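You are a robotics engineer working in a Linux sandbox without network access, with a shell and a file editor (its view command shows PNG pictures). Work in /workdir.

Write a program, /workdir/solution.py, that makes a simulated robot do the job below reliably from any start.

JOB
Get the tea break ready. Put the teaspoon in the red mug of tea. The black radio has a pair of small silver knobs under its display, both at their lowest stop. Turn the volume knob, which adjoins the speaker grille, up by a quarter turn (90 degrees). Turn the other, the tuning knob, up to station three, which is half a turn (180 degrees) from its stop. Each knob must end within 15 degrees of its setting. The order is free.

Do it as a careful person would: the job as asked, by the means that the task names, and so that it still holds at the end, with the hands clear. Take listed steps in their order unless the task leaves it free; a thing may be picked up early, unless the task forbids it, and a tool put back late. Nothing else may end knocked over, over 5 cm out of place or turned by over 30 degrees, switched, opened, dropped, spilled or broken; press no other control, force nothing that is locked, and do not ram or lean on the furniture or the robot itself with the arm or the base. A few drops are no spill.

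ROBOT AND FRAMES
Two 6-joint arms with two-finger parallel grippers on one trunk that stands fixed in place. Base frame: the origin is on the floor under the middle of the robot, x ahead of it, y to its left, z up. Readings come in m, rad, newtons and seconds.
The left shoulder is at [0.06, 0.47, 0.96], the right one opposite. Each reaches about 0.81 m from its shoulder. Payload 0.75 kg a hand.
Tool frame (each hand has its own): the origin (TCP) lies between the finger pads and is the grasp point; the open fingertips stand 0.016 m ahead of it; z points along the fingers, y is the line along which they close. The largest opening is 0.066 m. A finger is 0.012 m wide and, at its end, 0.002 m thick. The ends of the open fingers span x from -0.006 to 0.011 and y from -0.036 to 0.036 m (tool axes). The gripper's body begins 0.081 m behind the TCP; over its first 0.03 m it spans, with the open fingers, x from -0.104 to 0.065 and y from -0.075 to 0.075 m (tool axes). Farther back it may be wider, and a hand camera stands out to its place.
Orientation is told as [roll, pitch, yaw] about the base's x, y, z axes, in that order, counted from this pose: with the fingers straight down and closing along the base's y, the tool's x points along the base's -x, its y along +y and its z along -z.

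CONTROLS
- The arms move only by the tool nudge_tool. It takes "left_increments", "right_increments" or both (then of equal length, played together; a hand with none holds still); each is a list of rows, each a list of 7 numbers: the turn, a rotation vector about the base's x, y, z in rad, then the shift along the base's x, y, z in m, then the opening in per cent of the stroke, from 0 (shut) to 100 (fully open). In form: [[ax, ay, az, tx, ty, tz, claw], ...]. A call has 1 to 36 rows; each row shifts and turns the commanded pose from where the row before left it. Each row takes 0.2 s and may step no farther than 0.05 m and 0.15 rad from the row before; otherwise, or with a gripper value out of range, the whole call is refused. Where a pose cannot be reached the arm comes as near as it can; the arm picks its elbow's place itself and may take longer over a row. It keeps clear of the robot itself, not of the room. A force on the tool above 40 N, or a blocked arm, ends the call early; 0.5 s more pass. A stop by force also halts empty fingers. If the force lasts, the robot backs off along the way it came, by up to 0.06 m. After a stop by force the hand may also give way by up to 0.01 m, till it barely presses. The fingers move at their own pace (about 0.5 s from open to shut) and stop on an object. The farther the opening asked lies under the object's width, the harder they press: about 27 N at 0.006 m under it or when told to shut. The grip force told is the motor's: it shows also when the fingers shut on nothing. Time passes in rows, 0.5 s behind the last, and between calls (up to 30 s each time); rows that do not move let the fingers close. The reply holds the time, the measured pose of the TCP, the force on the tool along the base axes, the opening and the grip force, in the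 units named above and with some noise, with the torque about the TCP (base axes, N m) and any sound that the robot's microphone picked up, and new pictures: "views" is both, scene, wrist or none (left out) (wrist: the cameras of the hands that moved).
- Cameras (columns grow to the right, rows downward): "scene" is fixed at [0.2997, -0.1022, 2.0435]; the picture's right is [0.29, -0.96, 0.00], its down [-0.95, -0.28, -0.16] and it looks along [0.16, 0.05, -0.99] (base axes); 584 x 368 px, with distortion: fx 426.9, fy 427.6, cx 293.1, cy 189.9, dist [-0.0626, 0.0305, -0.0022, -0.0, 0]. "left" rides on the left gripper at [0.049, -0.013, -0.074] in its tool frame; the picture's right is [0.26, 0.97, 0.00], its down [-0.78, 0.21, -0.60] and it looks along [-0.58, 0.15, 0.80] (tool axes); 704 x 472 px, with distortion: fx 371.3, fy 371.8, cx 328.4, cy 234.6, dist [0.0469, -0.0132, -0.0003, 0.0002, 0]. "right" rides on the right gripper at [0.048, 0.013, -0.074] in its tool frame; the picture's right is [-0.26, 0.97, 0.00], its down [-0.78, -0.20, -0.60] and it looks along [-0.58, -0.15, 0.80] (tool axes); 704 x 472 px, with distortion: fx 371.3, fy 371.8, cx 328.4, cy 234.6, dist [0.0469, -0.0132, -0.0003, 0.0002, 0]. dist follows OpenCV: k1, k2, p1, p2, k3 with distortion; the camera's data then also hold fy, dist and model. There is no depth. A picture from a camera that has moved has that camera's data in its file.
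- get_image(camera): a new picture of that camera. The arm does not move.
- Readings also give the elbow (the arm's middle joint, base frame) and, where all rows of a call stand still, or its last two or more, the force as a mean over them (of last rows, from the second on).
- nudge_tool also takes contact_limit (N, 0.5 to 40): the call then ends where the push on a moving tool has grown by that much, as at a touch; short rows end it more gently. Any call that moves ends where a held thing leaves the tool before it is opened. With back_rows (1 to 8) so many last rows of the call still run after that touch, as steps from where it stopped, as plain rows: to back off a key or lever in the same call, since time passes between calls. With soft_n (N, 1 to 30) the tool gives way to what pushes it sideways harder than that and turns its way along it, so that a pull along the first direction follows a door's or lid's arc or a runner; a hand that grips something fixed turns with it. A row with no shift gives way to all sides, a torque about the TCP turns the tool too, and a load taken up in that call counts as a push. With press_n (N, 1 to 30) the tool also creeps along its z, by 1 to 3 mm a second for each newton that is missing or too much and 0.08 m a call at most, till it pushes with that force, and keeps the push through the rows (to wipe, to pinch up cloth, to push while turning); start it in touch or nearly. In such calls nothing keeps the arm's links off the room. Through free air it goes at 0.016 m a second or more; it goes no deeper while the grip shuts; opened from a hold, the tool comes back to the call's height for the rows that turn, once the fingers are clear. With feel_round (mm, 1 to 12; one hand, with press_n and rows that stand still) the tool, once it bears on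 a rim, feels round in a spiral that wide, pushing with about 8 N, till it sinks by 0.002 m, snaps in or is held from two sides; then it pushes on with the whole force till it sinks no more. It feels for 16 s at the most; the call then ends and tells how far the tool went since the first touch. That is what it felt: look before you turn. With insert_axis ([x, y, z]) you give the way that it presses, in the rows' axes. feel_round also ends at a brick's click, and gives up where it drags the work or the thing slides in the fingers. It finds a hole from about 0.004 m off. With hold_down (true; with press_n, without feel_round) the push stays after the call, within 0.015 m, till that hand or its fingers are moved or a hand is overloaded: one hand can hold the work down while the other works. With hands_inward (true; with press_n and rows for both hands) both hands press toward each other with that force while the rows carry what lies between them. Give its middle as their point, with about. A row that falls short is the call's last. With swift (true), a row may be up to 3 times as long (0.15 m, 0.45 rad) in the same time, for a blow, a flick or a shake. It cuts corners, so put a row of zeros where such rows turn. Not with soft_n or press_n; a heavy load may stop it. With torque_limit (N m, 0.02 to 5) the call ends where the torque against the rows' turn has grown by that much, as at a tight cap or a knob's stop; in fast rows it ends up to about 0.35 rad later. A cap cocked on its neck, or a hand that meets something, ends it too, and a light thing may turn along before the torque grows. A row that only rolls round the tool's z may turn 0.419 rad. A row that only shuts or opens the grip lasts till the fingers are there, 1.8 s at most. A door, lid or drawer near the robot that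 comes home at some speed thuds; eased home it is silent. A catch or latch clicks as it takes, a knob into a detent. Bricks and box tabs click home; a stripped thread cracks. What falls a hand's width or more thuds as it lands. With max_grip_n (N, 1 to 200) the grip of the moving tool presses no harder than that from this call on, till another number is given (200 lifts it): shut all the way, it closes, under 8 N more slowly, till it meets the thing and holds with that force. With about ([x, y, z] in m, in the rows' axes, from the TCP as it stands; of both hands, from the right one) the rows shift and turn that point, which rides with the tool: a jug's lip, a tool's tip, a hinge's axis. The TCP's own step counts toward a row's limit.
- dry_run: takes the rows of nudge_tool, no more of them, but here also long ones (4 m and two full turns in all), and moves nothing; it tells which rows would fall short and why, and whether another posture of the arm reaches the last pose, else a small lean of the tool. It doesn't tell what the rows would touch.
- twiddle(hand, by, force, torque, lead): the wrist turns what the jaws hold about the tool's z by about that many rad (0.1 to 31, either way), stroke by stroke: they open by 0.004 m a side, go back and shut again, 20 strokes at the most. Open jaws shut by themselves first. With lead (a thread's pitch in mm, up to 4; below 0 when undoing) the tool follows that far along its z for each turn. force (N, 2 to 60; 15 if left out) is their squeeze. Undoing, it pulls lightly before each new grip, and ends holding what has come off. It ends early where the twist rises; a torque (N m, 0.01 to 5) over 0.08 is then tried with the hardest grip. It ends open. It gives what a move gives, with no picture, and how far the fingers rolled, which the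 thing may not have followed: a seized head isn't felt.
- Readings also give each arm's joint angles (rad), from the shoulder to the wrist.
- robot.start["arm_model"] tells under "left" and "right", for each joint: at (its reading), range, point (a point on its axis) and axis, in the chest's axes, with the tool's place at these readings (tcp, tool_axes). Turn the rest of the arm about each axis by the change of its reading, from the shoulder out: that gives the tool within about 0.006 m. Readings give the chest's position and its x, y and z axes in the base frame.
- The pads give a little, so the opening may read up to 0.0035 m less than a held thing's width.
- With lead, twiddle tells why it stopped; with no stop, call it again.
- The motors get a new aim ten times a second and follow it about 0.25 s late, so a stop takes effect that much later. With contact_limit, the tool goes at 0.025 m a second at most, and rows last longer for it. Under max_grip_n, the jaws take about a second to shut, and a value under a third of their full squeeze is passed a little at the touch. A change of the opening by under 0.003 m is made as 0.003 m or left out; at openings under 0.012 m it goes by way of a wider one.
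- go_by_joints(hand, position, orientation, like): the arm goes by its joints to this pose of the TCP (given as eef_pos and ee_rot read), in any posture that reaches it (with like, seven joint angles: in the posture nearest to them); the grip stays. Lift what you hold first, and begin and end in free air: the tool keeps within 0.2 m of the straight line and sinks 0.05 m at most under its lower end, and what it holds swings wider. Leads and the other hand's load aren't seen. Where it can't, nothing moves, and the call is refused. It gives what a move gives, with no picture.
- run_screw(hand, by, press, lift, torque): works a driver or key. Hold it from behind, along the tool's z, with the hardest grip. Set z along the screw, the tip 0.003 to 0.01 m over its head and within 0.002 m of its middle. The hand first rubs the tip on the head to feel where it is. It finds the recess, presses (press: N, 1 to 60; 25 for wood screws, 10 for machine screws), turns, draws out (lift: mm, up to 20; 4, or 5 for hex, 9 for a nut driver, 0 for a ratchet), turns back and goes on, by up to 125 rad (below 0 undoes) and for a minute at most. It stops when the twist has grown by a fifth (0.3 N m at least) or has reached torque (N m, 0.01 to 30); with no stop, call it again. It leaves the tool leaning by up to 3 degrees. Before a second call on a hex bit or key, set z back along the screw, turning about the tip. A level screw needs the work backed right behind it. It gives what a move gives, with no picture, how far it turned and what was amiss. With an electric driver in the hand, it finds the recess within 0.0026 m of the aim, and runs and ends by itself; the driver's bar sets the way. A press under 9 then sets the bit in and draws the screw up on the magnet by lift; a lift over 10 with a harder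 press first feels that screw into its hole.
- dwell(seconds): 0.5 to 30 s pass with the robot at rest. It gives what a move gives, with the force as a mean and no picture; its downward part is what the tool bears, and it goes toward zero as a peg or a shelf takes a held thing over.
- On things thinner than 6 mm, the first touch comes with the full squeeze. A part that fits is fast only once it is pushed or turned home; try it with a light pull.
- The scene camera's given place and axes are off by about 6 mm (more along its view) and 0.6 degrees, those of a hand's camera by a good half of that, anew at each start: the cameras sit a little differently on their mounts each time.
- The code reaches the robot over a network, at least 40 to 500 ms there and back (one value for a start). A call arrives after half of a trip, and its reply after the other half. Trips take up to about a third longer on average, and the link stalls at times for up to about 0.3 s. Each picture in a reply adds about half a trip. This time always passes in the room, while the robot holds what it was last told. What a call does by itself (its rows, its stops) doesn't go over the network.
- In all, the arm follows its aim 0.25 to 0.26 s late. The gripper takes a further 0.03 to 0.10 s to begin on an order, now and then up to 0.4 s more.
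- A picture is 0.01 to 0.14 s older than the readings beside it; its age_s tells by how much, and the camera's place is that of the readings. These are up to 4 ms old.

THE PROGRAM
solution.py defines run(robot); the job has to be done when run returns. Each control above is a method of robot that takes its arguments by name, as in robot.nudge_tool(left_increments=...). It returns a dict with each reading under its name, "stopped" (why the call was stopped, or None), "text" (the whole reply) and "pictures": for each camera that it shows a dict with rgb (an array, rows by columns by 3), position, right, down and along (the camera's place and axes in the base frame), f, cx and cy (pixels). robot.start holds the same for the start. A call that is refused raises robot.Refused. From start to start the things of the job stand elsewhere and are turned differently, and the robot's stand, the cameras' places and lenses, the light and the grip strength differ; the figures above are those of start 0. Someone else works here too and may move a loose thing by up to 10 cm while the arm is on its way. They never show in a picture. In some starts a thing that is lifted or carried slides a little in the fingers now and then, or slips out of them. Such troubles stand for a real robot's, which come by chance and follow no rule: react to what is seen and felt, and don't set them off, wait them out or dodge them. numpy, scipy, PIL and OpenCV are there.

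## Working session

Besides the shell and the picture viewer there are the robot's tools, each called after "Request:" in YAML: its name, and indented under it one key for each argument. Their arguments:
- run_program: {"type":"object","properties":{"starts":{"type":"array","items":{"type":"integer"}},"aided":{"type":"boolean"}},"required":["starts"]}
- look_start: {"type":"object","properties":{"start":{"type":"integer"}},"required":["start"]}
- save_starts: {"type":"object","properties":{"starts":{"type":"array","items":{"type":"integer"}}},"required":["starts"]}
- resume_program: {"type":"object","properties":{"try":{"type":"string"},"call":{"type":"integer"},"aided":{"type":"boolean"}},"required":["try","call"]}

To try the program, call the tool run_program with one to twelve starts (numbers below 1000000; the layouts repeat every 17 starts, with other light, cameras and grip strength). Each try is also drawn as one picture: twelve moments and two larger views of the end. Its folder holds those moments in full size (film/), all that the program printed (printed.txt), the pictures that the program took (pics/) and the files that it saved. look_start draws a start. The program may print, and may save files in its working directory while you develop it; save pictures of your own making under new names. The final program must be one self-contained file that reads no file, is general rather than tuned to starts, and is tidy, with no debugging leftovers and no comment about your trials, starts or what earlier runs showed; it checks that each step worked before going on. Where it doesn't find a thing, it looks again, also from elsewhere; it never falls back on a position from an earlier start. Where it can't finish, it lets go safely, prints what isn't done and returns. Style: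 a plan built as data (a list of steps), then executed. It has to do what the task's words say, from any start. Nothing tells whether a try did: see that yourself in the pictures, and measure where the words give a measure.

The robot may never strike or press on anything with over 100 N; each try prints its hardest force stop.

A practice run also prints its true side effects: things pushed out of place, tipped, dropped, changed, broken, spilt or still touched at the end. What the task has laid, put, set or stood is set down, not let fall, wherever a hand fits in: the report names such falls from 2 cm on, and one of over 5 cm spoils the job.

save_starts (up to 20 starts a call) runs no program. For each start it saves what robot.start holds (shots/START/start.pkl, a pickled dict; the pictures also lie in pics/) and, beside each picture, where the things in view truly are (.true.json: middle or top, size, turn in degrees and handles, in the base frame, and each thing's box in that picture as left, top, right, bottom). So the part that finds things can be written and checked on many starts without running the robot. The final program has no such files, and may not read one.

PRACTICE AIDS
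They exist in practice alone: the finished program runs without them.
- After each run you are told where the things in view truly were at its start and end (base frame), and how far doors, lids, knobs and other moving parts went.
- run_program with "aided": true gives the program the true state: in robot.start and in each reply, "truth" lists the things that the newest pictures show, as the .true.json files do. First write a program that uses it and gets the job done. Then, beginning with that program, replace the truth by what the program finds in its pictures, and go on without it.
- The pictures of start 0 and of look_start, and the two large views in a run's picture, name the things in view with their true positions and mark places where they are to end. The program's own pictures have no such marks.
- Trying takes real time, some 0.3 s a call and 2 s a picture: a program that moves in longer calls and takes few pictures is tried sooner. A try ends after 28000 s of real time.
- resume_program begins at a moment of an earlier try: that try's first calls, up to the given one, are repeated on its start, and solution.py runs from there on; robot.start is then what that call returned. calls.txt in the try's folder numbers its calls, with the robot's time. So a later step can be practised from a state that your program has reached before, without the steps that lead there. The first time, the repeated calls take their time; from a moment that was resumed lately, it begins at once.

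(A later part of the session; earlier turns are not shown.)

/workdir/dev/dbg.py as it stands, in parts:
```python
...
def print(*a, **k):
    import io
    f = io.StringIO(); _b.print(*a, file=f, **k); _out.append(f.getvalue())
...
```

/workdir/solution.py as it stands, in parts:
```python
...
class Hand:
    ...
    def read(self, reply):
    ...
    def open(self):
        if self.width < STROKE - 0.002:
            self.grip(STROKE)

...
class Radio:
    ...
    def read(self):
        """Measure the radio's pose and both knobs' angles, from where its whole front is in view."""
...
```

```bash
cd /workdir && sed -n 900,1320p solution.py
```

```text
def guess_spoons(view, centre, span, yaws, table=None):
    """Poses near a centre where the picture looks like a spoon, each with its score, best first."""
    top = TopView(view, centre + 0.007 * Z, span + 0.09)
    things, found = top.small_things(), []
    near = (np.linalg.norm(top.grid - centre, axis=2) < span) & (top.grid[..., 0] < BACK_ROW)
    if table:
        things *= table.in_sight(top.grid, view.camera.pos)
    for yaw in yaws:
        handle, bowl = (np.maximum(cv2.filter2D(things, -1, pattern), 0) for pattern in spoon_patterns(yaw))
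        scores = np.sqrt(handle * bowl) * near
        best = np.unravel_index(scores.argmax(), scores.shape)
        found.append((scores[best], Pose(top.grid[best] - 0.007 * Z, turn(Z * yaw))))
    return sorted(found, key=lambda f: -f[0])


def sharp_patches(view):
    """1 where the picture is full of sharp detail, as on polished steel; 0 on plain faces and soft shadows."""
    shade = np.log(view.rgb + 20)
    fine, coarse = (np.hypot(cv2.Sobel(image, -1, 1, 0), cv2.Sobel(image, -1, 0, 1)).max(axis=2)
                    for image in (shade, cv2.GaussianBlur(shade, (0, 0), 2)))
    open_view = cv2.erode(view.clear, np.ones((5, 5))) > 0
    labels, _ = ndimage.label((fine - 1.25 * coarse > 1.3 * np.median(fine)) & open_view, np.ones((3, 3)))
    sharp = (labels > 0) & (np.bincount(labels.ravel())[labels] > 12)
    disc = cv2.getStructuringElement(cv2.MORPH_ELLIPSE, (19, 19))
    patches = cv2.erode(cv2.morphologyEx(sharp.astype(np.float32), cv2.MORPH_CLOSE, disc), np.ones((2, 2)))
    return cv2.GaussianBlur(patches, (0, 0), 1.5)


def fit_spoon(view, guess, spread, least):
    """The spoon's pose next to a guess, from a hand's camera; None unless this share of its outline shows there."""
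    sides, edge = spoon_outline(within(guess, view.camera.pos)), brighter(-100 * sharp_patches(view))

    def pose_of(change):
        return Pose(guess.pos + guess.rot @ change[:3], guess.rot @ turn(change[3:]))

    guesses = [pose_of(np.array([0, 0, rise * spread[2], 0, 0, yaw * spread[5]]))
               for rise in (-1, -0.5, 0, 0.5, 1) for yaw in (-1, -0.5, 0, 0.5, 1)]
    guess, shift = search_outline(view, edge, lambda pose: place(pose, sides), guesses, 24, 40)
    fit = fit_outline(view, edge, lambda change: place(pose_of(change), sides), np.zeros(6),
                      np.array(spread), 10, (14, 10, 7, 5), shift, slack=3)
    return pose_of(fit.value) if share(fit) > least and fit.matched.sum() > 18 else None


def new_marks(view, earlier, distance):
    """From 0 to 1: where a camera that has hardly moved shows something small that it didn't show before.

    distance tells about how far away the things in the picture are.
    """
    pixels = np.dstack(np.indices(view.grey.shape)[::-1])
    origins = earlier.project(view.camera.pos + distance * view.rays(pixels))
    flow = cv2.calcOpticalFlowFarneback(view.grey, sample(earlier.grey, origins), None, 0.5, 2, 45, 3, 5, 1.1, 0)
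    now, before = np.log(view.rgb + 20), np.log(sample(earlier.rgb, origins + np.clip(flow, -7, 7)) + 20)
    light = (cv2.medianBlur(np.clip(128 + 80 * (now - before), 0, 255).astype(np.uint8), 41) - 128.0) / 80
    leeway = 0.3 * cv2.morphologyEx(before, cv2.MORPH_GRADIENT, np.ones((3, 3)))
    off = np.maximum(np.abs(now - before - light) - leeway, 0).mean(axis=2)
    return cv2.GaussianBlur((np.tanh((off / 0.06) ** 2) * view.clear).astype(np.float32), (0, 0), 1.2)


def trace_spoon(view, marks, poses, stencil):
    """For a stack of poses: how well the marks in a picture fit a spoon there."""
    aside = unit(np.cross(poses.rot[..., 0], poses.pos - view.camera.pos))[:, None] / 1000
    scores = 0
    for weight, stations, offsets in stencil:
        line = spoon_line(np.array(stations) / 1000)
        line[line[:, 0] > 0.03, 2] -= 0.004
        points = np.concatenate([place(poses, line) + offset * aside for offset in offsets], axis=1)
        scores += weight * sample(marks, view.project(points)).mean(axis=1)
    return scores


def find_rounds(view, radius, height):
    """The middles of circular tops of this size and at this height over the counter, each with its score."""
    grid = level_grid(WORK_AREA[0] + height * Z, WORK_AREA[1] + 0.2, CELL)
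    pixels = view.project(grid)
    down, right = np.gradient(sample(np.log(view.rgb + 20), pixels), axis=(0, 1))
    seen, total = view.sees(pixels).astype(np.float32), 0
    for cos, sin, _ in map(heading, np.arange(48) * np.pi / 24):
        across = np.linalg.norm(right * cos + down * sin, axis=2) - 2 * np.linalg.norm(down * cos - right * sin, axis=2)
        across = cv2.dilate(np.tanh(np.maximum(across, 0) / 0.04), np.ones((3, 3)))
        total += ndimage.shift([across * seen, seen], -np.array([0, sin, cos]) * radius / CELL, order=0) / 48
    score = ndimage.gaussian_filter(total[0] / np.maximum(total[1] + 0.03, 0.45), 1)
    peaks = (score == ndimage.maximum_filter(score, int(3 * radius / CELL))) & (score > 0.6)
    return list(zip(score[peaks], grid[peaks]))


def tints(view, points):
    """The colour at these points, without its brightness."""
    shade = np.log(sample(view.rgb, view.project(points)) + 20)
    return shade - shade.mean(axis=-1, keepdims=True)


def handle_heading(view, top, tint):
    """The way that a mug's handle points: where the mug's tint reaches out in a narrow strip."""
    rays = np.array([heading(angle) for angle in np.arange(72) * 5 * DEG])
    like = tints(view, top - 0.018 * Z + rays[:, None] * np.linspace(0.052, 0.074, 6)[:, None]) @ tint
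    like = like.mean(axis=1)
    return rays[(like - 0.4 * (np.roll(like, 4) + np.roll(like, -4))).argmax()]


def redness(view):
    red, green, _ = np.moveaxis(view.rgb, 2, 0)
    return 100 * (red - green) / (red + green + 80)


def guess_mug(view, centre, span):
    """The place near a centre where the picture looks most like the red mug's rim."""
    grid = level_grid(centre, span + MUG_RADIUS, CELL)
    pixels = view.project(grid)
    red = np.tanh(np.maximum(sample(redness(view), pixels) - 12, 0) / 12) * view.sees(pixels)
    reach = np.linalg.norm(level_grid(np.zeros(3), MUG_RADIUS + 0.006, CELL), axis=2)
    ring, mouth = (reach > MUG_MOUTH - 0.002) & (reach < MUG_RADIUS + 0.002), reach < MUG_MOUTH - 0.006
    scores = cv2.filter2D(red, -1, ring / ring.sum() - 0.8 * mouth / mouth.sum(), borderType=cv2.BORDER_CONSTANT)
    scores[np.linalg.norm(grid - centre, axis=2) > span] = -1
    return grid[np.unravel_index(scores.argmax(), scores.shape)]


def fit_mug(view, guess, reach):
    """The pose of the red mug's rim next to a guess of its middle; None if it doesn't show there."""
    edge, mouth = brighter(redness(view)), circle(np.zeros(3), X, Y, MUG_MOUTH, 72)
    guesses = [view.camera.pos + scale * (guess - view.camera.pos) for scale in (0.88, 0.94, 1, 1.06, 1.12)]
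    near, shift = search_outline(view, edge, lambda top: top + mouth, guesses, reach, 10)

    def pose_of(change):
        return Pose(near + change[:3], turn([*change[3:], 0]))

    fit = fit_outline(view, edge, lambda change: place(pose_of(change), mouth), np.zeros(5),
                      np.array([0.03, 0.03, 0.03, 0.05, 0.05]), 2, shift=shift)
    return pose_of(fit.value) if share(fit) > 0.6 and fit.matched.mean() > 0.4 else None


def find_mug(view, near, span):
    """The middle of the red mug's rim, where it was or up to so far from there; None if it doesn't show."""
    seen = fit_mug(view, near, 70) or fit_mug(view, guess_mug(view, near, span), 50)
    return seen and seen.pos


class Table:
    """What pictures from above show on the counter.

    Whatever stands in the way is kept as posts: rows of x, y, radius and the height of the top.
    A place that no picture has shown counts as taken.
    """

    def __init__(self, view):
        top = TopView(view, *WORK_AREA)
        self.corner, self.front = top.grid[0, 0], top.front_edge()
        self.bare = np.zeros_like(top.seen)
        self.unseen = np.array([[x, y, 0.02, COUNTER + MUG_HEIGHT]
                                for x, y, _ in top.grid[::20, ::20].reshape(-1, 3) if x > self.front + 0.04])
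        self.posts, self.views = np.zeros((0, 4)), []
        self.mug = None                         # the middle of the red mug's rim
        self.mug_posts = slice(None)

    def take_in(self, view):
        """Add what a picture shows."""
        top = TopView(view, *WORK_AREA)
        self.bare |= top.like_counter(cv2.blur(top.rgb, (3, 3))) & top.seen & (top.grid[..., 0] > self.front)
        self.unseen = self.unseen[~view.sees(view.project(self.unseen[:, [0, 1, 3]]))]
        plain = np.log(top.counter + 20) - np.log(top.counter + 20).mean()
        posts, reddest = list(self.posts), 0.1 if self.mug is None else np.inf

        def is_new(middle):
            shown = any(earlier.sees(earlier.project(middle)) for earlier in self.views)
            apart = np.hypot(*(self.posts[:, :2] - middle[:2]).T) > self.posts[:, 2]
            return middle[0] > self.front and not shown and apart.all()

        for score, middle in find_rounds(view, TIN_RADIUS, TIN_HEIGHT):
            if score > 0.72 and is_new(middle):
                posts.append([*middle[:2], TIN_RADIUS + 0.003, middle[2] + 0.012])
        for score, rim in find_rounds(view, MUG_RADIUS, MUG_HEIGHT):
            ring = circle(rim, X, Y, MUG_RADIUS - 0.001, 36)[:, 0]
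            ring = ring[view.sees(view.project(ring))]
            tint = np.median(tints(view, ring), axis=0) - plain
            if not is_new(rim) or score < 0.85 and np.linalg.norm(tint) < 0.1:
                continue
            handle = rim + handle_heading(view, rim, tint) * [[0.052], [0.068]]
            posts += [[*rim[:2], MUG_RADIUS, rim[2]]] + [[x, y, 0.012, z - 0.008] for x, y, z in handle]
            if score > 0.75 and tint[0] - tint[1] > reddest and rim[0] < BACK_ROW:
                reddest, self.mug, self.mug_posts = tint[0] - tint[1], rim, slice(len(posts) - 3, len(posts))
        self.posts, self.views = np.array(posts).reshape(-1, 4), [*self.views, view]

    def put_mug(self, rim):
        """Take note that the red mug stands here."""
        if self.mug is None:
            self.mug_posts = slice(len(self.posts), len(self.posts) + 1)
            self.posts = np.vstack([self.posts, [*rim[:2], MUG_RADIUS, COUNTER + MUG_HEIGHT]])
        self.posts[self.mug_posts, :2] += rim[:2] - self.posts[self.mug_posts.start, :2]
        self.mug = np.array([*rim[:2], COUNTER + MUG_HEIGHT])

    def in_sight(self, points, eye):
        """Whether these points lie over the counter, and no post hides them from an eye."""
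        free = points[..., 0] > self.front + 0.006
        for x, y, radius, top in self.posts:
            for height in np.linspace(COUNTER, top, 5):
                passing = points + (eye - points) * (height - points[..., 2:]) / (eye[2] - points[..., 2:])
                free &= np.hypot(passing[..., 0] - x, passing[..., 1] - y) > radius + 0.004
        return free

    def is_bare(self, points):
        column, row, _ = np.moveaxis(np.rint((points - self.corner) / CELL).astype(int), -1, 0)
        return self.bare[np.clip(row, 0, len(self.bare) - 1), np.clip(column, 0, len(self.bare) - 1)]

    def clearance(self, points):
        """How far sets of points stay from the posts and the back row. The red mug is open at its top."""
        gap = (BACK_ROW + 0.02 - points[..., 0]).min(axis=-1)
        low, high = points.reshape(-1, 3).min(axis=0) - 0.06, points.reshape(-1, 3).max(axis=0) + 0.06
        for index, (x, y, radius, top) in enumerate([*self.posts, *self.unseen]):
            if (np.array([x, y, top]) + [radius, radius, 0] < low).any() or (np.array([x, y]) - radius > high[:2]).any():
                continue
            aside, above = np.hypot(points[..., 0] - x, points[..., 1] - y) - radius, points[..., 2] - top
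            if index == self.mug_posts.start:
                aside = np.maximum(aside, MUG_MOUTH - radius - aside)
            apart = np.hypot(np.maximum(aside, 0), np.maximum(above, 0)) + np.minimum(np.maximum(aside, above), 0)
            gap = np.minimum(gap, apart.min(axis=-1))
        return gap


# ---------------------------------------------------------------- planning the spoon's way

LOOK_OPENING, PINCH_OPENING, RELEASE_OPENING = 0.04, 0.022, 0.018
HANDLE_GRIP = -0.028                        # where the fingers take the spoon for the mug
OTHER_GRIPS = {-0.008: 0.0, 0.012: 0.4, -0.025: 0.4, -0.042: 1.2}       # where to lay it anew, each with its cost
APPROACH = 0.03                             # how high over the counter the fingers wait
HOVER = 0.035                               # how high over the mug the spoon waits
ASIDE = 0.45                                # how far the watching arm swings out of the way
SIGHT = np.array([-0.095, 0.0, 0.14])       # a point that a hand's camera sees between the open fingers
SPOON_TIP = SPOON_SIDE[-1] * [1, 0, 1]
SPOON_BODY = np.vstack([spoon_line(np.linspace(-0.07, 0.07, 11)), SPOON_SIDE[9:13], SPOON_SIDE[9:13] * [1, -1, 1],
                        [[0.047, 0.0, 0.0]]])
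Grasp = namedtuple("Grasp", "station rot")  # along the spoon; the tool's orientation in the spoon's frame
Entry = namedtuple("Entry", "cost over inside")     # with the tool's poses for the spoon over the mug and in it


def combinations(*values):
    return [column.ravel() for column in np.meshgrid(*values, indexing="ij")]


def turns(axes, *angles):
    """A stack of orientations: turns about these axes, each about the axis as the ones before left it."""
    return Rotation.from_euler(axes, np.column_stack(angles)).as_matrix()


def pick(poses, index):
    return Pose(poses.pos[index], poses.rot[index])


def cheapest(poses, cost):
    return pick(poses, cost.argmin()) if np.isfinite(cost.min()) else None


def hand_hull(opening):
    """Points on the outside of a hand, in the tool frame."""
    sections = ((0.016, -0.001, 0.009, 0.002), (0.0, -0.007, 0.012, 0.01), (-0.015, -0.013, 0.015, 0.018),
                (-0.03, -0.02, 0.019, 0.026), (-0.045, -0.027, 0.027, 0.04), (-0.06, -0.033, 0.029, 0.045))
    fingers = [[x, side * (opening / 2 + y), z] for z, back, front, thick in sections for side in (1, -1)
               for x, y in ((back, 0), (front, 0), (front, thick / 2), (front, thick), ((back + front) / 2, thick / 2))]
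    rail = combinations([-0.03, 0, 0.03], np.linspace(-0.075, 0.075, 7), [-0.078, -0.11])
    camera = combinations([0.05, 0.075], [-0.035, 0, 0.035], [-0.064, -0.09, -0.11])
    bracket = combinations([-0.055, -0.08, -0.104], [-0.021, 0.021], [-0.081, -0.125])
    wrist = combinations([-0.04, 0.04], [-0.04, 0.04], [-0.15, -0.2])
    return np.vstack([fingers, *map(np.column_stack, (rail, camera, bracket, wrist))])


def worry(value, ample, least):
    """0 where a margin is ample, 1 where it is the least that will do, and endless below that."""
    return np.where(value < least, np.inf, (np.maximum(ample - value, 0) / (ample - least)) ** 2)


def grasp_pose(spoon, grasp, height=0.0):
    """The tool's pose with its fingertips on the counter beside the handle, or so high over that."""
    rot = spoon.rot @ grasp.rot
    corner = 0.005 * np.abs(rot[..., 2, 0]) + 0.006 * np.abs(rot[..., 2, 1])
    return Pose(spoon.pos + grasp.station * spoon.rot[..., 0] - rot @ TIP + (corner + height)[..., None] * Z, rot)


def in_hand(grasp):
    """The spoon's pose in the tool frame."""
    tool = grasp_pose(Pose(np.zeros(3), np.eye(3)), grasp)
    return Pose(-tool.pos @ tool.rot, tool.rot.T)


class Planner:
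    """Chooses poses and ways that an arm can reach and that keep clear of the things on the counter.

    After setbacks it varies its choices. A daring planner makes do with narrow margins.
    """

    def __init__(self, hand, table, setbacks=0, daring=False):
        self.hand, self.arm, self.table = hand, hand.arm, table
        self.chance, self.whim = np.random.default_rng(setbacks), 0.25 * min(setbacks, 4)
        self.fair_roll = (11 if setbacks else 20) * DEG     # a spoon that has fallen may lie face down, its handle low
        self.daring = daring
        self.offset = np.zeros(3)               # from where the table has a thing to where the hand finds it

    def rim(self):
        return self.table.mug + self.offset

    def clearance(self, points):
        return self.table.clearance(points - self.offset)

    def strain(self, tools, hull, ample=0.03):
        """The cost of a stack of tool poses: from the arm's limits, the things near by and the counter.

        With a nearly straight elbow the joints' friction reads as a large force, which would stop the arm.
        """
        least_gap, least_bend = (0.1, 0.58) if self.daring else (0.3, 0.7)
        postures = self.arm.postures(tools)
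        cost = worry(self.arm.room(postures), 0.2, 0.02) + worry(postures[:, 2], 1.05, least_bend)
        usable = np.isfinite(cost)
        if usable.any():
            points = place(pick(tools, usable), hull)
            cost[usable] += 1.5 * worry(self.clearance(points), ample, least_gap * ample)
            cost[usable] += worry(points[:, hull[:, 2] < -0.05, 2].min(axis=1) - COUNTER - self.offset[2], 0.03, 0.015)
        return cost

    def grasp_cost(self, spoon, grasp):
        """The strain at a grasp and over it. It is better with a steep look at the spoon."""
        strains = [self.strain(grasp_pose(spoon, grasp, height), hand_hull(LOOK_OPENING)) for height in (0, APPROACH)]
        return sum(strains) / 2 + 0.4 * (1 - (grasp.rot @ unit(SIGHT))[..., 2] ** 2)

    def footing(self, spoon, station):
        """The share of bare counter where the fingertips come down, on the worse side of the handle."""
        along, beside = combinations(station + np.linspace(-0.008, 0.008, 5), [0.013, 0.018, 0.023])
        sides = [place(spoon, np.column_stack([along, side * beside, 0 * along])) for side in (1, -1)]
        return min(self.table.is_bare(points - self.offset).mean() for points in sides)

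    def entry(self, held, like=None):
        """The best way to stand a held spoon in the mug; if like is given, with the tool turned much like that."""
        azimuth, lean, short = combinations(np.arange(0, 360, 10) * DEG, np.arange(-10, 36, 5) * DEG, [0.004, 0.014])
        rot = turns("ZY", azimuth, np.pi / 2 - lean) @ held.rot.T
        tip, slant = place(held, SPOON_TIP), turns("Z", azimuth) @ X * np.tan(lean)[:, None]
        over = Pose(self.rim() + HOVER * Z - 0.005 * slant - rot @ tip, rot)
        inside = Pose(self.rim() - (MUG_DEPTH - short)[:, None] * Z + 0.04 * slant - rot @ tip, rot)
        hull = hand_hull(RELEASE_OPENING)
        cost = self.strain(over, hull) + self.strain(inside, hull, 0.025)
        cost += 0.3 * ((lean - 20 * DEG) / (25 * DEG)) ** 2 + 60 * (short - short.min())
        watched = unit((self.rim() - self.arm.upright[1][0] * [1, -1, 1]) * [1, 1, 0])
        cost += 0.5 * (1 - (rot[..., 1] @ watched) ** 2)        # the other arm sees best along the fingers' closing line
        if like is not None:
            cost += 6 * ((rot - like) ** 2).sum(axis=(1, 2))
        best = cost.argmin()
        return Entry(cost[best], pick(over, best), pick(inside, best))

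    def options(self, spoon, stations, tilts, rolls):
        """Grasps that tilt toward the bowl, roll to the side and have the camera either way, cheapest first."""
        tilt, roll, spin = combinations(np.array(tilts) * DEG, np.array(rolls) * DEG, [0, np.pi])
        rot, found = turns("XYZ", roll, -tilt, spin) @ FINGERS_DOWN, []
        for station, extra in stations.items():
            fair_roll = min(spoon_line(np.array(station))[2] / 0.016, self.fair_roll)
            cost = self.grasp_cost(spoon, Grasp(station, rot)) + self.chance.uniform(extra, extra + self.whim, len(rot))
            cost += 0.4 * (roll / fair_roll) ** 2 + 0.15 * (tilt / (30 * DEG)) ** 2 + 2 * (1 - self.footing(spoon, station))
            found += [(cost[i], Grasp(station, rot[i])) for i in np.flatnonzero(np.isfinite(cost))]
        return sorted(found, key=lambda option: option[0])

    def straight_in(self, spoon):
        """The cost and the grasp for the best way from where the spoon lies into the mug."""
        best = (np.inf, None)
        for cost, grasp in self.options(spoon, {HANDLE_GRIP: 0.0}, range(-5, 36, 5), range(-20, 21, 5))[:40]:
            if cost < best[0]:
                best = min(best, (cost + self.entry(in_hand(grasp)).cost, grasp), key=lambda option: option[0])
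        return best

    def handy_spots(self, spoon):
        """Free poses on the counter from which the spoon gets into the mug, and what each costs."""
        x, y, yaw = combinations(np.arange(self.table.front + 0.05, BACK_ROW, 0.02), np.arange(-0.26, 0.27, 0.02),
                                 np.arange(0, 360, 15) * DEG)
        spots = Pose(np.column_stack([x, y, 0 * x + COUNTER]) + self.offset, turns("Z", yaw))

        def bare_share(length, width):
            patch = combinations(np.linspace(-length, length, 18), np.linspace(-width, width, 7), [0.0])
            points = place(spots, np.column_stack(patch))
            vacated = (np.abs(within(spoon, points)[..., :2]) < [0.08, 0.025]).all(axis=-1)
            return (self.table.is_bare(points - self.offset) | vacated).mean(axis=1)

        bare = bare_share(0.085, 0.028)
        spots, bare = pick(spots, bare >= min(bare.max(), 0.98)), bare.max()
        cost = np.full(len(spots.pos), np.inf)
        for tilt, spin in zip(*combinations(np.array([15, 30]) * DEG, [0, np.pi])):
            grasp = Grasp(HANDLE_GRIP, turn(-Y * tilt) @ turn(Z * spin) @ FINGERS_DOWN)
            cost = np.minimum(cost, self.grasp_cost(spots, grasp) + self.entry(in_hand(grasp)).cost)
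        bodies = place(spots, SPOON_BODY)
        cost = np.minimum(cost, 6) + worry(bare, 0.98, 0.9) + 3 * (1 - bare_share(0.105, 0.045))
        cost += worry(self.clearance(bodies), 0.05, 0.02) + np.linalg.norm(spots.pos - spoon.pos, axis=1)
        cost += worry((bodies - self.offset)[..., 0].min(axis=1) - self.table.front, 0.07, 0.02)
        order = cost.argsort()
        chosen = np.r_[order[:300], order[300::len(order) // 300 + 1]]
        return pick(spots, chosen), cost[chosen]

    def laid_anew(self, spoon, grasp=None):
        """The cost, the grasp and a new pose on the counter, for the best way to lay the spoon more handily."""
        options = [(0, grasp)] if grasp else self.options(spoon, OTHER_GRIPS, range(-40, 41, 8), range(-32, 33, 8))
        best = (np.inf, None, None)
        if options:
            spots, onward = self.handy_spots(spoon)
            for cost, grasp in options[:30]:
                total = cost + self.grasp_cost(spots, grasp) + onward
                if total.min() < best[0]:
                    best = (total.min(), grasp, pick(spots, total.argmin()))
        return best

    def viewpoint(self, view, points, near, distance, hull):
        """A pose, like the one that is near, from which the hand's camera sees these points.

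        view is a picture taken at the hand's present pose: it tells what the fingers hide.
        """
        count, chance, tool = 3000, self.chance, self.hand.pose
        changes = chance.normal(size=(count, 3)) * chance.uniform(0, 0.4, (count, 1))
        ranges = chance.uniform(1, 1.5, (count, 1))
        rot = Rotation.from_rotvec(changes).as_matrix() @ near.rot
        spots = within(tool, view.camera.pos + distance * ranges * view.rays(chance.uniform([180, 30], [500, 400], (count, 2))))
        tools = Pose(points.mean(axis=0) - np.einsum("nij,nj->ni", rot, spots), rot)
        hidden = 1 - view.sees(view.project(place(tool, within(tools, points).reshape(-1, 3)))).reshape(count, -1).mean(axis=1)
        cost = self.strain(tools, hull, 0.045) + worry(place(tools, hull)[..., 2].min(axis=1) - COUNTER, 0.055, 0.04)
        cost += 8 * hidden + 2 * (changes ** 2).sum(axis=1) + 3 * np.linalg.norm(tools.pos - near.pos, axis=1)
        cost += 1.5 * (1 - unit(points.mean(axis=0) - place(tools, [within(tool, view.camera.pos)])[:, 0])[:, 2] ** 2)
        return cheapest(tools, cost)

    def watchpoint(self, other):
        """A pose from which the hand's camera sees the mug, and from the side what a hand at the other pose holds."""
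        azimuth, tilt, farther = combinations(np.arange(0, 360, 10) * DEG, np.array([8, 15, 22, 30]) * DEG, [0, 0.3, 0.6])
```

```bash
cd /workdir && sed -n 1320,1720p solution.py
```

```text
        azimuth, tilt, farther = combinations(np.arange(0, 360, 10) * DEG, np.array([8, 15, 22, 30]) * DEG, [0, 0.3, 0.6])
        rot = turns("ZY", azimuth, -tilt) @ FINGERS_DOWN
        tools, hull = Pose(self.rim() + 0.03 * Z - rot @ SIGHT * (1 + farther[:, None]), rot), hand_hull(STROKE)
        points, waist, swing = place(tools, hull), self.arm.upright[1][0], turn(self.arm.axes[0] * self.aside())
        apart = KDTree(place(other, hull)).query(points)[0].min(axis=1)
        cost = self.strain(tools, hull, 0.06) + worry(apart, 0.11, 0.06) + 3 * (rot[..., 1] @ other.rot[:, 1]) ** 2
        cost += worry(self.clearance(waist + (points - waist) @ swing.T), 0.05, 0.0) + farther - tilt
        return cheapest(tools, cost)

    def aside(self):
        """The turn of the first joint that swings the arm out toward its own side."""
        return ASIDE * np.sign(self.arm.upright[1][0, 1] * self.arm.axes[0, 2])

    def lifts(self, joints):
        """A posture and others with the hand higher, by the shoulder alone or straight up; each with its cost."""
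        options = [(0.0, joints)]
        for rise in (0.08, 0.18, 0.3, 0.45):
            options.append((rise, joints - rise * (np.arange(6) == 1)))
            straight = self.arm.solve(shifted(self.arm.pose(joints), 0.33 * rise * Z), joints)
            if straight is not None and self.arm.room(straight) > 0 and straight[2] > 0.7:
                options.append((rise + 0.01, straight))
        return options

    def travel(self, goal, hull):
        """Go to a pose. Where the direct way is tight, the hand is lifted on the way."""
        start, end = self.hand.joints, goal and self.arm.solve(goal)
        if end is None or self.arm.room(end) < -0.1:
            raise Trouble(f"the {self.hand.side} arm can't reach a pose that it needs")

        def shortfall(corners):
            postures = np.vstack([np.linspace(a, b, int(np.abs(b - a).max() / 0.06) + 2) for a, b in zip(corners, corners[1:])])
            points = place(Pose(*map(np.array, zip(*map(self.arm.pose, postures)))), hull)
            gaps = np.minimum(self.clearance(points), points[..., 2].min(axis=1) - COUNTER - self.offset[2])
            due = [gaps[i] + 0.25 * np.linalg.norm(points - points[i], axis=2).max(axis=1) for i in (0, -1)]
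            return np.maximum(np.minimum(np.minimum(*due), 0.04) - gaps, 0).max()

        best = (np.inf, None)
        for (first, up), (last, down) in sorted(product(self.lifts(start), self.lifts(end)), key=lambda p: p[0][0] + p[1][0]):
            corners = [start, up, down, end]
            best = min(best, (shortfall(corners) + 0.015 * (first + last), corners), key=lambda option: option[0])
            if best[0] < 0.015 * (first + last) + 0.002:
                break
        self.hand.go_through([b for a, b in zip(best[1], best[1][1:]) if np.any(a != b)])


# ---------------------------------------------------------------- handling the spoon

EMPTY_GRIP = 0.0005                 # fingers that are shut farther hold nothing
ALL_YAWS = np.arange(0, 360, 6) * DEG
SURE, FAINT = 0.5, 0.3              # scores of a spoon in a picture from above


def yaw_of(pose):
    return np.arctan2(pose.rot[1, 0], pose.rot[0, 0])


def levelled(pose):
    return Pose(pose.pos, turn(Z * yaw_of(pose)))


class Watcher:
    """The free hand, which watches from the side how the spoon goes into the mug."""

    def __init__(self, planner, post):
        """Take a picture of the mug without the spoon from this pose, then make way for the other hand."""
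        self.hand, self.rim = planner.hand, planner.rim()
        self.hand.opening = STROKE
        planner.travel(post, hand_hull(STROKE))
        self.hand.relax()
        self.bearing = self.hand.joints[0]
        self.look()
        self.empty = self.view
        self.hand.swivel(self.bearing + planner.aside())

    def look(self):
        """Take a picture; give how far the mug's rim lies from where it was."""
        if abs(self.hand.joints[0] - self.bearing) > ASIDE / 4:
            self.hand.swivel(self.bearing)
            self.hand.relax()
        self.view = self.hand.look()
        before, seen = self.rim, find_mug(self.view, self.rim, 0.13)
        if seen is None:
            raise Trouble("the mug can't be seen from the side")
        self.rim = seen
        return seen - before

    def marks(self):
        return new_marks(self.view, self.empty, 1.3 * np.linalg.norm(self.rim - self.view.camera.pos))

    def hanging(self, spoon, hinge):
        """Where the spoon truly hangs, if it is meant to have this pose from the mug's rim.

        Gives how far the place of the grip is shifted, and the spoon's turn about the hinge there.
        """
        aside, rise, swing = combinations(*[np.arange(-0.036, 0.037, 0.003)] * 2, np.arange(-45, 46, 3) * DEG)
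        rot = Rotation.from_rotvec(swing[:, None] * hinge).as_matrix() @ spoon.rot
        shifts = aside[:, None] * unit(np.cross(self.rim - self.view.camera.pos, Z)) + rise[:, None] * Z
        poses = Pose(self.rim + place(spoon, HANDLE_GRIP * X) + shifts - HANDLE_GRIP * rot[..., 0], rot)
        scores = trace_spoon(self.view, self.marks(), poses, BOWL_STENCIL)
        best = (scores - 0.3 * swing ** 2 - 80 * (aside ** 2 + rise ** 2)).argmax()
        if scores[best] < 0.35:
            raise Trouble("the spoon doesn't show over the mug")
        return shifts[best], turn(swing[best] * hinge)

    def sees_spoon_in_mug(self):
        """Whether a handle now stands out of the mug."""
        self.look()
        azimuth, lean, off = combinations(np.arange(0, 360, 4) * DEG, np.arange(0, 41, 4) * DEG, [0.024, 0.03, 0.036])
        rot = turns("ZY", azimuth, np.pi / 2 + lean)
        rests = self.rim + off[:, None] * (turns("Z", azimuth) @ X)
        poses = Pose(rests - np.einsum("nij,nj->ni", rot, spoon_line(0.07 - MUG_DEPTH / np.cos(lean))), rot)
        marks = self.marks()
        scores = np.min([trace_spoon(self.view, marks, poses, stencil) for stencil in HANDLE_STENCILS], axis=0)
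        return scores.max() > 0.3


class Teaspoon:
    """Takes the teaspoon from the counter and stands it in the red mug."""

    def __init__(self, robot, hands):
        self.robot, self.hands = robot, hands
        self.table = self.planner = self.hand = self.watcher = None
        self.pose = None                        # on the counter
        self.grasp = None
        self.held = None                        # its pose in the tool frame, while it is in the fingers
        self.over = None                        # the tool's pose that is planned for it over the mug
        self.mug_offset = None                  # the planner's offset at the mug
        self.doubted = []                       # places where a hand didn't find it
        self.setbacks = self.relaid = 0
        self.done = False

    def overviews(self):
        """Pictures of the counter from above, each with how much less it counts: the fixed camera's, then the hands'."""
        view = View(self.robot.get_image(camera="scene")["pictures"]["scene"])
        self.table = Table(view)
        yield view, 0.0
        for hand, y in zip([self.hands[0], *self.hands], (0.3, 0.12, -0.08)):
            planner, x = Planner(hand, self.table, self.setbacks), self.table.front
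            patch = np.column_stack(combinations(x + np.linspace(0.02, 0.28, 6), y + np.linspace(-0.11, 0.11, 5), [COUNTER]))
            hand.open()
            planner.travel(planner.viewpoint(hand.look(), patch, hand.pose, 0.28, hand_hull(STROKE)), hand_hull(STROKE))
            view = hand.look()
            hand.withdraw()
            yield view, 0.1

    def doubts(self, spot):
        return sum(np.linalg.norm((spot - doubted)[:2]) < 0.02 for doubted in self.doubted)

    def survey(self):
        """With both hands out of the way, look at the counter, from more places if need be, and make a plan."""
        self.hand = self.watcher = self.pose = None
        for hand in self.hands:
            hand.withdraw()
        best = -np.inf
        for view, discount in self.overviews():
            self.table.take_in(view)
            if self.table.mug is None:
                rim = find_mug(view, WORK_AREA[0] + MUG_HEIGHT * Z, WORK_AREA[1])
                if rim is not None:
                    self.table.put_mug(rim)
            for score, pose in guess_spoons(view, *WORK_AREA, ALL_YAWS, self.table):
                if score > FAINT and score - discount - 0.15 * self.doubts(pose.pos) > best:
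                    best, self.pose = score - discount - 0.15 * self.doubts(pose.pos), pose
            steps = best > SURE and self.table.mug is not None and self.plan(daring=False)
            if steps:
                return steps
        if self.pose is None or self.table.mug is None:
            raise Trouble(f"the {'spoon' if self.pose is None else 'red mug'} wasn't found")
        steps = self.plan(daring=False) or self.plan(daring=True)
        if not steps:
            self.doubted.append(self.pose.pos)
            raise Trouble("no hand can get at the spoon")
        return steps

    def plan(self, daring):
        """The steps that take the spoon into the mug, or else to where it lies better for that; None if there are none."""
        planners, options = [Planner(hand, self.table, self.setbacks, daring) for hand in self.hands], []
        for planner, other in (planners, planners[::-1]):
            cost, grasp = planner.straight_in(self.pose)
            post = grasp and other.watchpoint(planner.entry(in_hand(grasp)).over)
            options.append((cost if post else np.inf, planner, grasp,
                            [partial(self.post_watcher, other, post), self.locate_mug, self.make_out, self.pick_up,
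                             self.bring_over_mug, self.stand_in_mug]))
            if options[-1][0] > 1 and self.relaid < 5:
                cost, grasp, spot = planner.laid_anew(self.pose)
                options.append((cost + 0.8 + self.relaid, planner, grasp,
                                [self.make_out, self.pick_up, partial(self.lay_down, spot)]))
        cost, planner, grasp, steps = min(options, key=lambda option: option[0])
        if not np.isfinite(cost):
            return None
        self.planner, self.hand, self.grasp = planner, planner.hand, grasp
        return steps

    def hull(self):
        spoon = [] if self.held is None else [place(self.held, SPOON_BODY)]
        return np.vstack([hand_hull(self.hand.width), *spoon])

    def travel(self, goal):
        self.planner.travel(goal, self.hull())

    def look_at(self, points, near, distance):
        self.travel(self.planner.viewpoint(self.hand.look(), points, near, distance, self.hull()))
        return self.hand.look()

    def entry(self, like=None):
        """The way into the mug, with narrow margins if there is no other."""
        for daring in (self.planner.daring, True):
            self.planner.daring = daring
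            entry = self.planner.entry(self.held or in_hand(self.grasp), like)
            if np.isfinite(entry.cost):
                return entry
        raise Trouble("the hand has no room at the mug")

    def post_watcher(self, planner, post):
        self.watcher = Watcher(planner, post)

    def locate_mug(self):
        """Measure where the mug stands for the hand that will carry the spoon."""
        self.hand.grip(LOOK_OPENING)
        self.over = self.entry().over
        for distance in (0.16, 0.22):
            view = self.look_at(circle(self.table.mug, X, Y, 0.05, 16)[:, 0], self.over, distance)
            seen = find_mug(view, self.table.mug, 0.06)
            if seen is not None and np.linalg.norm(seen - self.table.mug) < 0.05:
                self.mug_offset = seen - self.table.mug
                return
        raise Trouble("the mug isn't where it seemed to be")

    def make_out(self):
        """Measure the spoon's pose with the hand's camera."""
        if self.hand.opening != LOOK_OPENING:
            self.hand.grip(LOOK_OPENING)
        frame = np.column_stack(combinations(np.linspace(-0.085, 0.085, 7), [-0.015, 0.015], [0.007]))
        for distance in (0.15, 0.2):
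            view = self.look_at(place(self.pose, frame), grasp_pose(self.pose, self.grasp, 0.07), distance)
            yaws = yaw_of(self.pose) + np.arange(-20, 21, 5) * DEG
            _, guess = guess_spoons(view, self.pose.pos, 0.05, yaws)[0]
            seen = fit_spoon(view, guess, [0.006, 0.006, 0.001, 0.03, 0.005, 0.07], 0.5)
            if seen:
                break
        if not seen or np.linalg.norm((seen.pos - self.pose.pos)[:2]) > 0.03 and not self.doubts(self.pose.pos):
            self.doubted.append(self.pose.pos)
            raise Trouble("the spoon isn't where it seemed to be")
        self.planner.offset = seen.pos - self.pose.pos
        self.pose = levelled(seen)

    def pick_up(self):
        """Steer the fingers down beside the handle, feel for the counter, and pinch."""
        hand, grasp = self.hand, self.grasp
        self.travel(grasp_pose(self.pose, grasp, APPROACH))
        for height, opening in ((0.02, LOOK_OPENING), (0.01, PINCH_OPENING)):
            seen = fit_spoon(hand.look(), self.pose, [0.001, 0.003, 0.001, 0.02, 0.004, 0.02], 0.38)
            if seen is None or np.linalg.norm(seen.pos - self.pose.pos) > 0.018:
                raise Trouble("the spoon doesn't show under the hand")
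            self.pose, hand.opening = levelled(seen), opening
            hand.go(grasp_pose(self.pose, grasp, height), 0.008)
        spot = grasp_pose(self.pose, grasp).pos
        landed = hand.touch_down(spot, 0.04)    # where the handle hangs over the edge, there is nothing to feel
        sunk = (spot[2] - hand.pose.pos[2]) * Z
        self.pose = shifted(self.pose, -sunk * landed)
        if landed and abs(hand.pose.rot[2, 1]) > np.sin(8 * DEG):
            hand.squeeze(0.013)
            hand.touch_down(hand.pose.pos, 0.006)
        if not EMPTY_GRIP < hand.squeeze(0) < 0.013:
            raise Trouble("the fingers missed the spoon")
        held = in_hand(Grasp(within(self.pose, place(hand.pose, TIP))[0], grasp.rot))
        self.held = held if landed else shifted(held, sunk @ hand.pose.rot)
        hand.go(grasp_pose(self.pose, grasp, APPROACH), 0.01)
        self.check_hold()

    def check_hold(self):
        if self.hand.width < EMPTY_GRIP:
            raise Trouble("the spoon slipped out of the fingers")

    def lay_down(self, spot):
        """Lay the spoon on the counter at this pose."""
        hand, grasp = self.hand, self.grasp
        spot = shifted(spot, (self.pose.pos[2] - spot.pos[2]) * Z)
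        self.travel(grasp_pose(spot, grasp, APPROACH))
        self.check_hold()
        hand.go(grasp_pose(spot, grasp, 0.015), 0.008)
        hand.touch_down(grasp_pose(spot, grasp).pos, 0.045)
        hand.squeeze(PINCH_OPENING)
        self.held = None
        self.relaid += 1
        hand.go(grasp_pose(spot, grasp, APPROACH), 0.01)

    def take_bearings(self):
        """Learn from the watching hand where the mug stands and how the spoon hangs in the fingers."""
        tool, planner = self.hand.pose, self.planner
        moved = self.watcher.look() * [1, 1, 0]
        if np.linalg.norm(moved) > 0.006:
            self.table.put_mug(self.table.mug + moved)
        spoon = Pose(place(tool, self.held.pos) - planner.rim(), tool.rot @ self.held.rot)
        shift, swing = self.watcher.hanging(spoon, tool.rot[:, 1])
        rot = swing @ spoon.rot
        slide = max(shift @ -rot[:, 0], 0) * -rot[:, 0] / 2
        grip = place(spoon, HANDLE_GRIP * X) + planner.rim() + slide
        self.held = Pose(within(tool, grip - HANDLE_GRIP * rot[:, 0]), tool.rot.T @ rot)
        planner.offset = planner.offset - (shift - slide)

    def bring_over_mug(self):
        """Hang the spoon over the mug, till the other hand sees its bowl over the middle."""
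        hand, self.planner.offset = self.hand, self.mug_offset
        self.travel(self.entry(self.over.rot).over)
        for _ in range(5):
            self.check_hold()
            self.take_bearings()
            over = self.entry(hand.pose.rot).over
            if np.linalg.norm(over.pos - hand.pose.pos) < 0.012 and np.linalg.norm(turn_between(over.rot, hand.pose.rot)) < 0.2:
                return
            hand.go(over, 0.015)
        raise Trouble("the spoon doesn't come to hang over the mug")

    def stand_in_mug(self):
        """Lower the spoon bowl first to the bottom of the mug, and let it lean on the rim."""
        hand = self.hand
        _, over, inside = self.entry(hand.pose.rot)
        try:
            hand.go(between(over, inside, 0.15), 0.01)
            hand.go(inside, 0.01)
        except Trouble:
            hand.go(over, 0.01)
            raise
        hand.squeeze(RELEASE_OPENING)
        self.held = None
        hand.go(shifted(inside, 0.02 * Z - 0.06 * inside.rot[:, 2]), 0.012)
        hand.withdraw()
        self.done = self.watcher.sees_spoon_in_mug()
        if not self.done:
            raise Trouble("the spoon doesn't show in the mug")

    def put_back(self):
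        """Lay a spoon that is still in the fingers on a free part of the counter."""
        if self.watcher:
            self.watcher.hand.withdraw()
            self.watcher = None
        self.lay_down(self.planner.laid_anew(self.pose, self.grasp)[2] or self.pose)

    def recover(self):
        """Put the spoon back if the fingers still hold it; if they have lost it, see whether it has landed in the mug."""
        self.setbacks += 1
        if self.held is not None and self.hand.squeeze(0) > EMPTY_GRIP:
            self.put_back()
        elif self.hand:
            *beside, above = self.hand.pose.pos - self.table.mug
            over_mug = self.held is not None and above > 0 and np.hypot(*beside) < 0.15
            self.held = None
            self.hand.squeeze(max(self.hand.width, RELEASE_OPENING))
            self.hand.withdraw()
            self.done = over_mug and bool(self.watcher) and self.watcher.sees_spoon_in_mug()

    def put_in_mug(self):
        if self.held is not None:
            self.put_back()
        while not self.done:
            for step in self.survey():
                step()


# ---------------------------------------------------------------- the job

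Step = namedtuple("Step", "name action recovery tries")


def attempt(name, action):
    """Run an action and tell whether it has worked. No fault may leave a hand in the middle of its work."""
    try:
        action()
        return True
    except Exception as trouble:
        print(f"{name}: {trouble}")
        return False


def carry_out(step):
    """Try a step till it has worked, and tell whether it has."""
    for _ in range(step.tries):
        if attempt(step.name, step.action):
            return True
        attempt(step.name, step.recovery)
    return False


def run(robot):
    left, right = hands = [Hand(robot, side) for side in ("left", "right")]
    for hand in hands:
        hand.look(robot.start)
    radio, spoon = Radio(right), Teaspoon(robot, hands)
    plan = [
        Step("turn the volume knob", partial(radio.set_knob, "volume", 90 * DEG), radio.let_go, 3),
        Step("turn the tuning knob", partial(radio.set_knob, "tuning", 180 * DEG), radio.let_go, 3),
        Step("put the teaspoon in the red mug", spoon.put_in_mug, spoon.recover, 12),
        Step("take the left hand clear", left.withdraw, left.open, 2),
        Step("take the right hand clear", right.withdraw, right.open, 2),
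    ]
    undone = [step.name for step in plan if not carry_out(step)]
    print("Not done: " + "; ".join(undone) if undone else "The tea break is ready.")
```

```bash
cd /workdir && python3 - <<'E'
import ast,re,collections
src=open('solution.py').read()
t=ast.parse(src)
names=collections.Counter()
for n in ast.walk(t):
    if isinstance(n,ast.Name) and isinstance(n.ctx,ast.Load): names[n.id]+=1
    if isinstance(n,ast.Attribute) and isinstance(n.ctx,ast.Load): names['.'+n.attr]+=1
for n in ast.walk(t):
    if isinstance(n,(ast.FunctionDef,ast.ClassDef)) and not names[n.name] and not names['.'+n.name] and n.name not in('__init__','run'): print('unused def',n.name,n.lineno)
    if isinstance(n,ast.Name) and isinstance(n.ctx,ast.Store) and not names[n.id] and n.id!='_': print('unused name',n.id,n.lineno)
    if isinstance(n,ast.Attribute) and isinstance(n.ctx,ast.Store) and not names['.'+n.attr]: print('unused attr',n.attr,n.lineno)
    if isinstance(n,(ast.Import,ast.ImportFrom)):
        for a in n.names:
            if not names[a.asname or a.name]: print('unused import',a.name)
for f in ast.walk(t):
    if isinstance(f,ast.FunctionDef):
        loads={n.id for n in ast.walk(f) if isinstance(n,ast.Name) and isinstance(n.ctx,ast.Load)}
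        for n in ast.walk(f):
            if isinstance(n,ast.Name) and isinstance(n.ctx,ast.Store) and n.id not in loads and n.id!='_': print('local unused',f.name,n.id,n.lineno)
        for a in f.args.args:
            if a.arg not in loads and a.arg!='self': print('arg unused',f.name,a.arg)
E
awk 'length>120 {print FILENAME": "FNR": "length": "$0}' src/*.py | grep -v DBG
```

```text
unused def on_level 122
src/20_arm.py: 240: 123:             pushed = count > 1 and pushes[-1] > 10 and pushes[-1] - pushes[-3] > 6 and heights[-2] - heights[-1] < step / 2
src/60_table_eye.py: 11: 122: BOWL_STENCIL = [(0.65, range(32, 67, 5), (-3, 0, 3)), (-0.3, range(34, 67, 10), (-22, 22)), (-0.35, (76, 81), (-4, 0, 4)),
src/60_table_eye.py: 13: 126: HANDLE_STENCILS = [[(1, range(first, first + 14, 2), (0,)), (-1, range(-68, -27, 5), (-16, 16))] for first in (-66, -52, -38)]
src/60_table_eye.py: 29: 121:     outline = np.vstack([polyline([a, b], int(np.linalg.norm(b - a) / 0.003) + 1) for a, b in zip(corners, corners[1:])])
src/60_table_eye.py: 83: 127:     return [sum(weight * (zone & part) / (zone & part).sum() for zone, weight in ((inside, 1), (border, -0.8), (beyond, -0.4)))
src/60_table_eye.py: 296: 121:             if (np.array([x, y, top]) + [radius, radius, 0] < low).any() or (np.array([x, y]) - radius > high[:2]).any():
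src/70_spoon_plan.py: 123: 121:         cost += 0.5 * (1 - (rot[..., 1] @ watched) ** 2)        # the other arm sees best along the fingers' closing line
src/70_spoon_plan.py: 136: 124:             cost += 0.4 * (roll / fair_roll) ** 2 + 0.15 * (tilt / (30 * DEG)) ** 2 + 2 * (1 - self.footing(spoon, station))
src/70_spoon_plan.py: 195: 128:         spots = within(tool, view.camera.pos + distance * ranges * view.rays(chance.uniform([180, 30], [500, 400], (count, 2))))
src/70_spoon_plan.py: 197: 127:         hidden = 1 - view.sees(view.project(place(tool, within(tools, points).reshape(-1, 3)))).reshape(count, -1).mean(axis=1)
src/70_spoon_plan.py: 205: 122:         azimuth, tilt, farther = combinations(np.arange(0, 360, 10) * DEG, np.array([8, 15, 22, 30]) * DEG, [0, 0.3, 0.6])
src/70_spoon_plan.py: 235: 128:             postures = np.vstack([np.linspace(a, b, int(np.abs(b - a).max() / 0.06) + 2) for a, b in zip(corners, corners[1:])])
src/70_spoon_plan.py: 242: 126:         for (first, up), (last, down) in sorted(product(self.lifts(start), self.lifts(end)), key=lambda p: p[0][0] + p[1][0]):
src/80_spoon.py: 95: 121:         """Pictures of the counter from above, each with how much less it counts: the fixed camera's, then the hands'."""
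src/80_spoon.py: 101: 125:             patch = np.column_stack(combinations(x + np.linspace(0.02, 0.28, 6), y + np.linspace(-0.11, 0.11, 5), [COUNTER]))
src/80_spoon.py: 139: 123:         """The steps that take the spoon into the mug, or else to where it lies better for that; None if there are none."""
src/80_spoon.py: 281: 128:             if np.linalg.norm(over.pos - hand.pose.pos) < 0.012 and np.linalg.norm(turn_between(over.rot, hand.pose.rot)) < 0.2:
src/80_spoon.py: 314: 122:         """Put the spoon back if the fingers still hold it; if they have lost it, see whether it has landed in the mug."""
```

```bash
cd /workdir && cat dev/ed.py dev/build.py; grep -n "DBG" src/*.py | wc -l
```

```text
def sub(f, a, b, n=1):
    f='/workdir/src/'+f
    s=open(f).read(); assert s.count(a)>=1, (f,a); assert n==0 or s.count(a)==n,(f,a,s.count(a)); open(f,'w').write(s.replace(a,b))
def cut(f, start, end, new):
    f='/workdir/src/'+f
    s=open(f).read(); assert s.count(start)==1,(start,s.count(start)); i=s.index(start); j=len(s) if end is None else s.index(end,i+1); open(f,'w').write(s[:i]+new+s[j:])
import glob,sys
src=''.join(open(f).read() for f in sorted(glob.glob('/workdir/src/*.py')))
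open('/workdir/dev/sol.py','w').write(src)
if len(sys.argv)>1:
    if sys.argv[1]=='final':
        out='\n'.join(l for l in src.split('\n') if not l.endswith('# DBG'))
    else:
        out=src+''.join(open('/workdir/dev/'+f).read() for f in sys.argv[1:])
    compile(out,'solution.py','exec')
    open('/workdir/solution.py','w').write(out)
31
```

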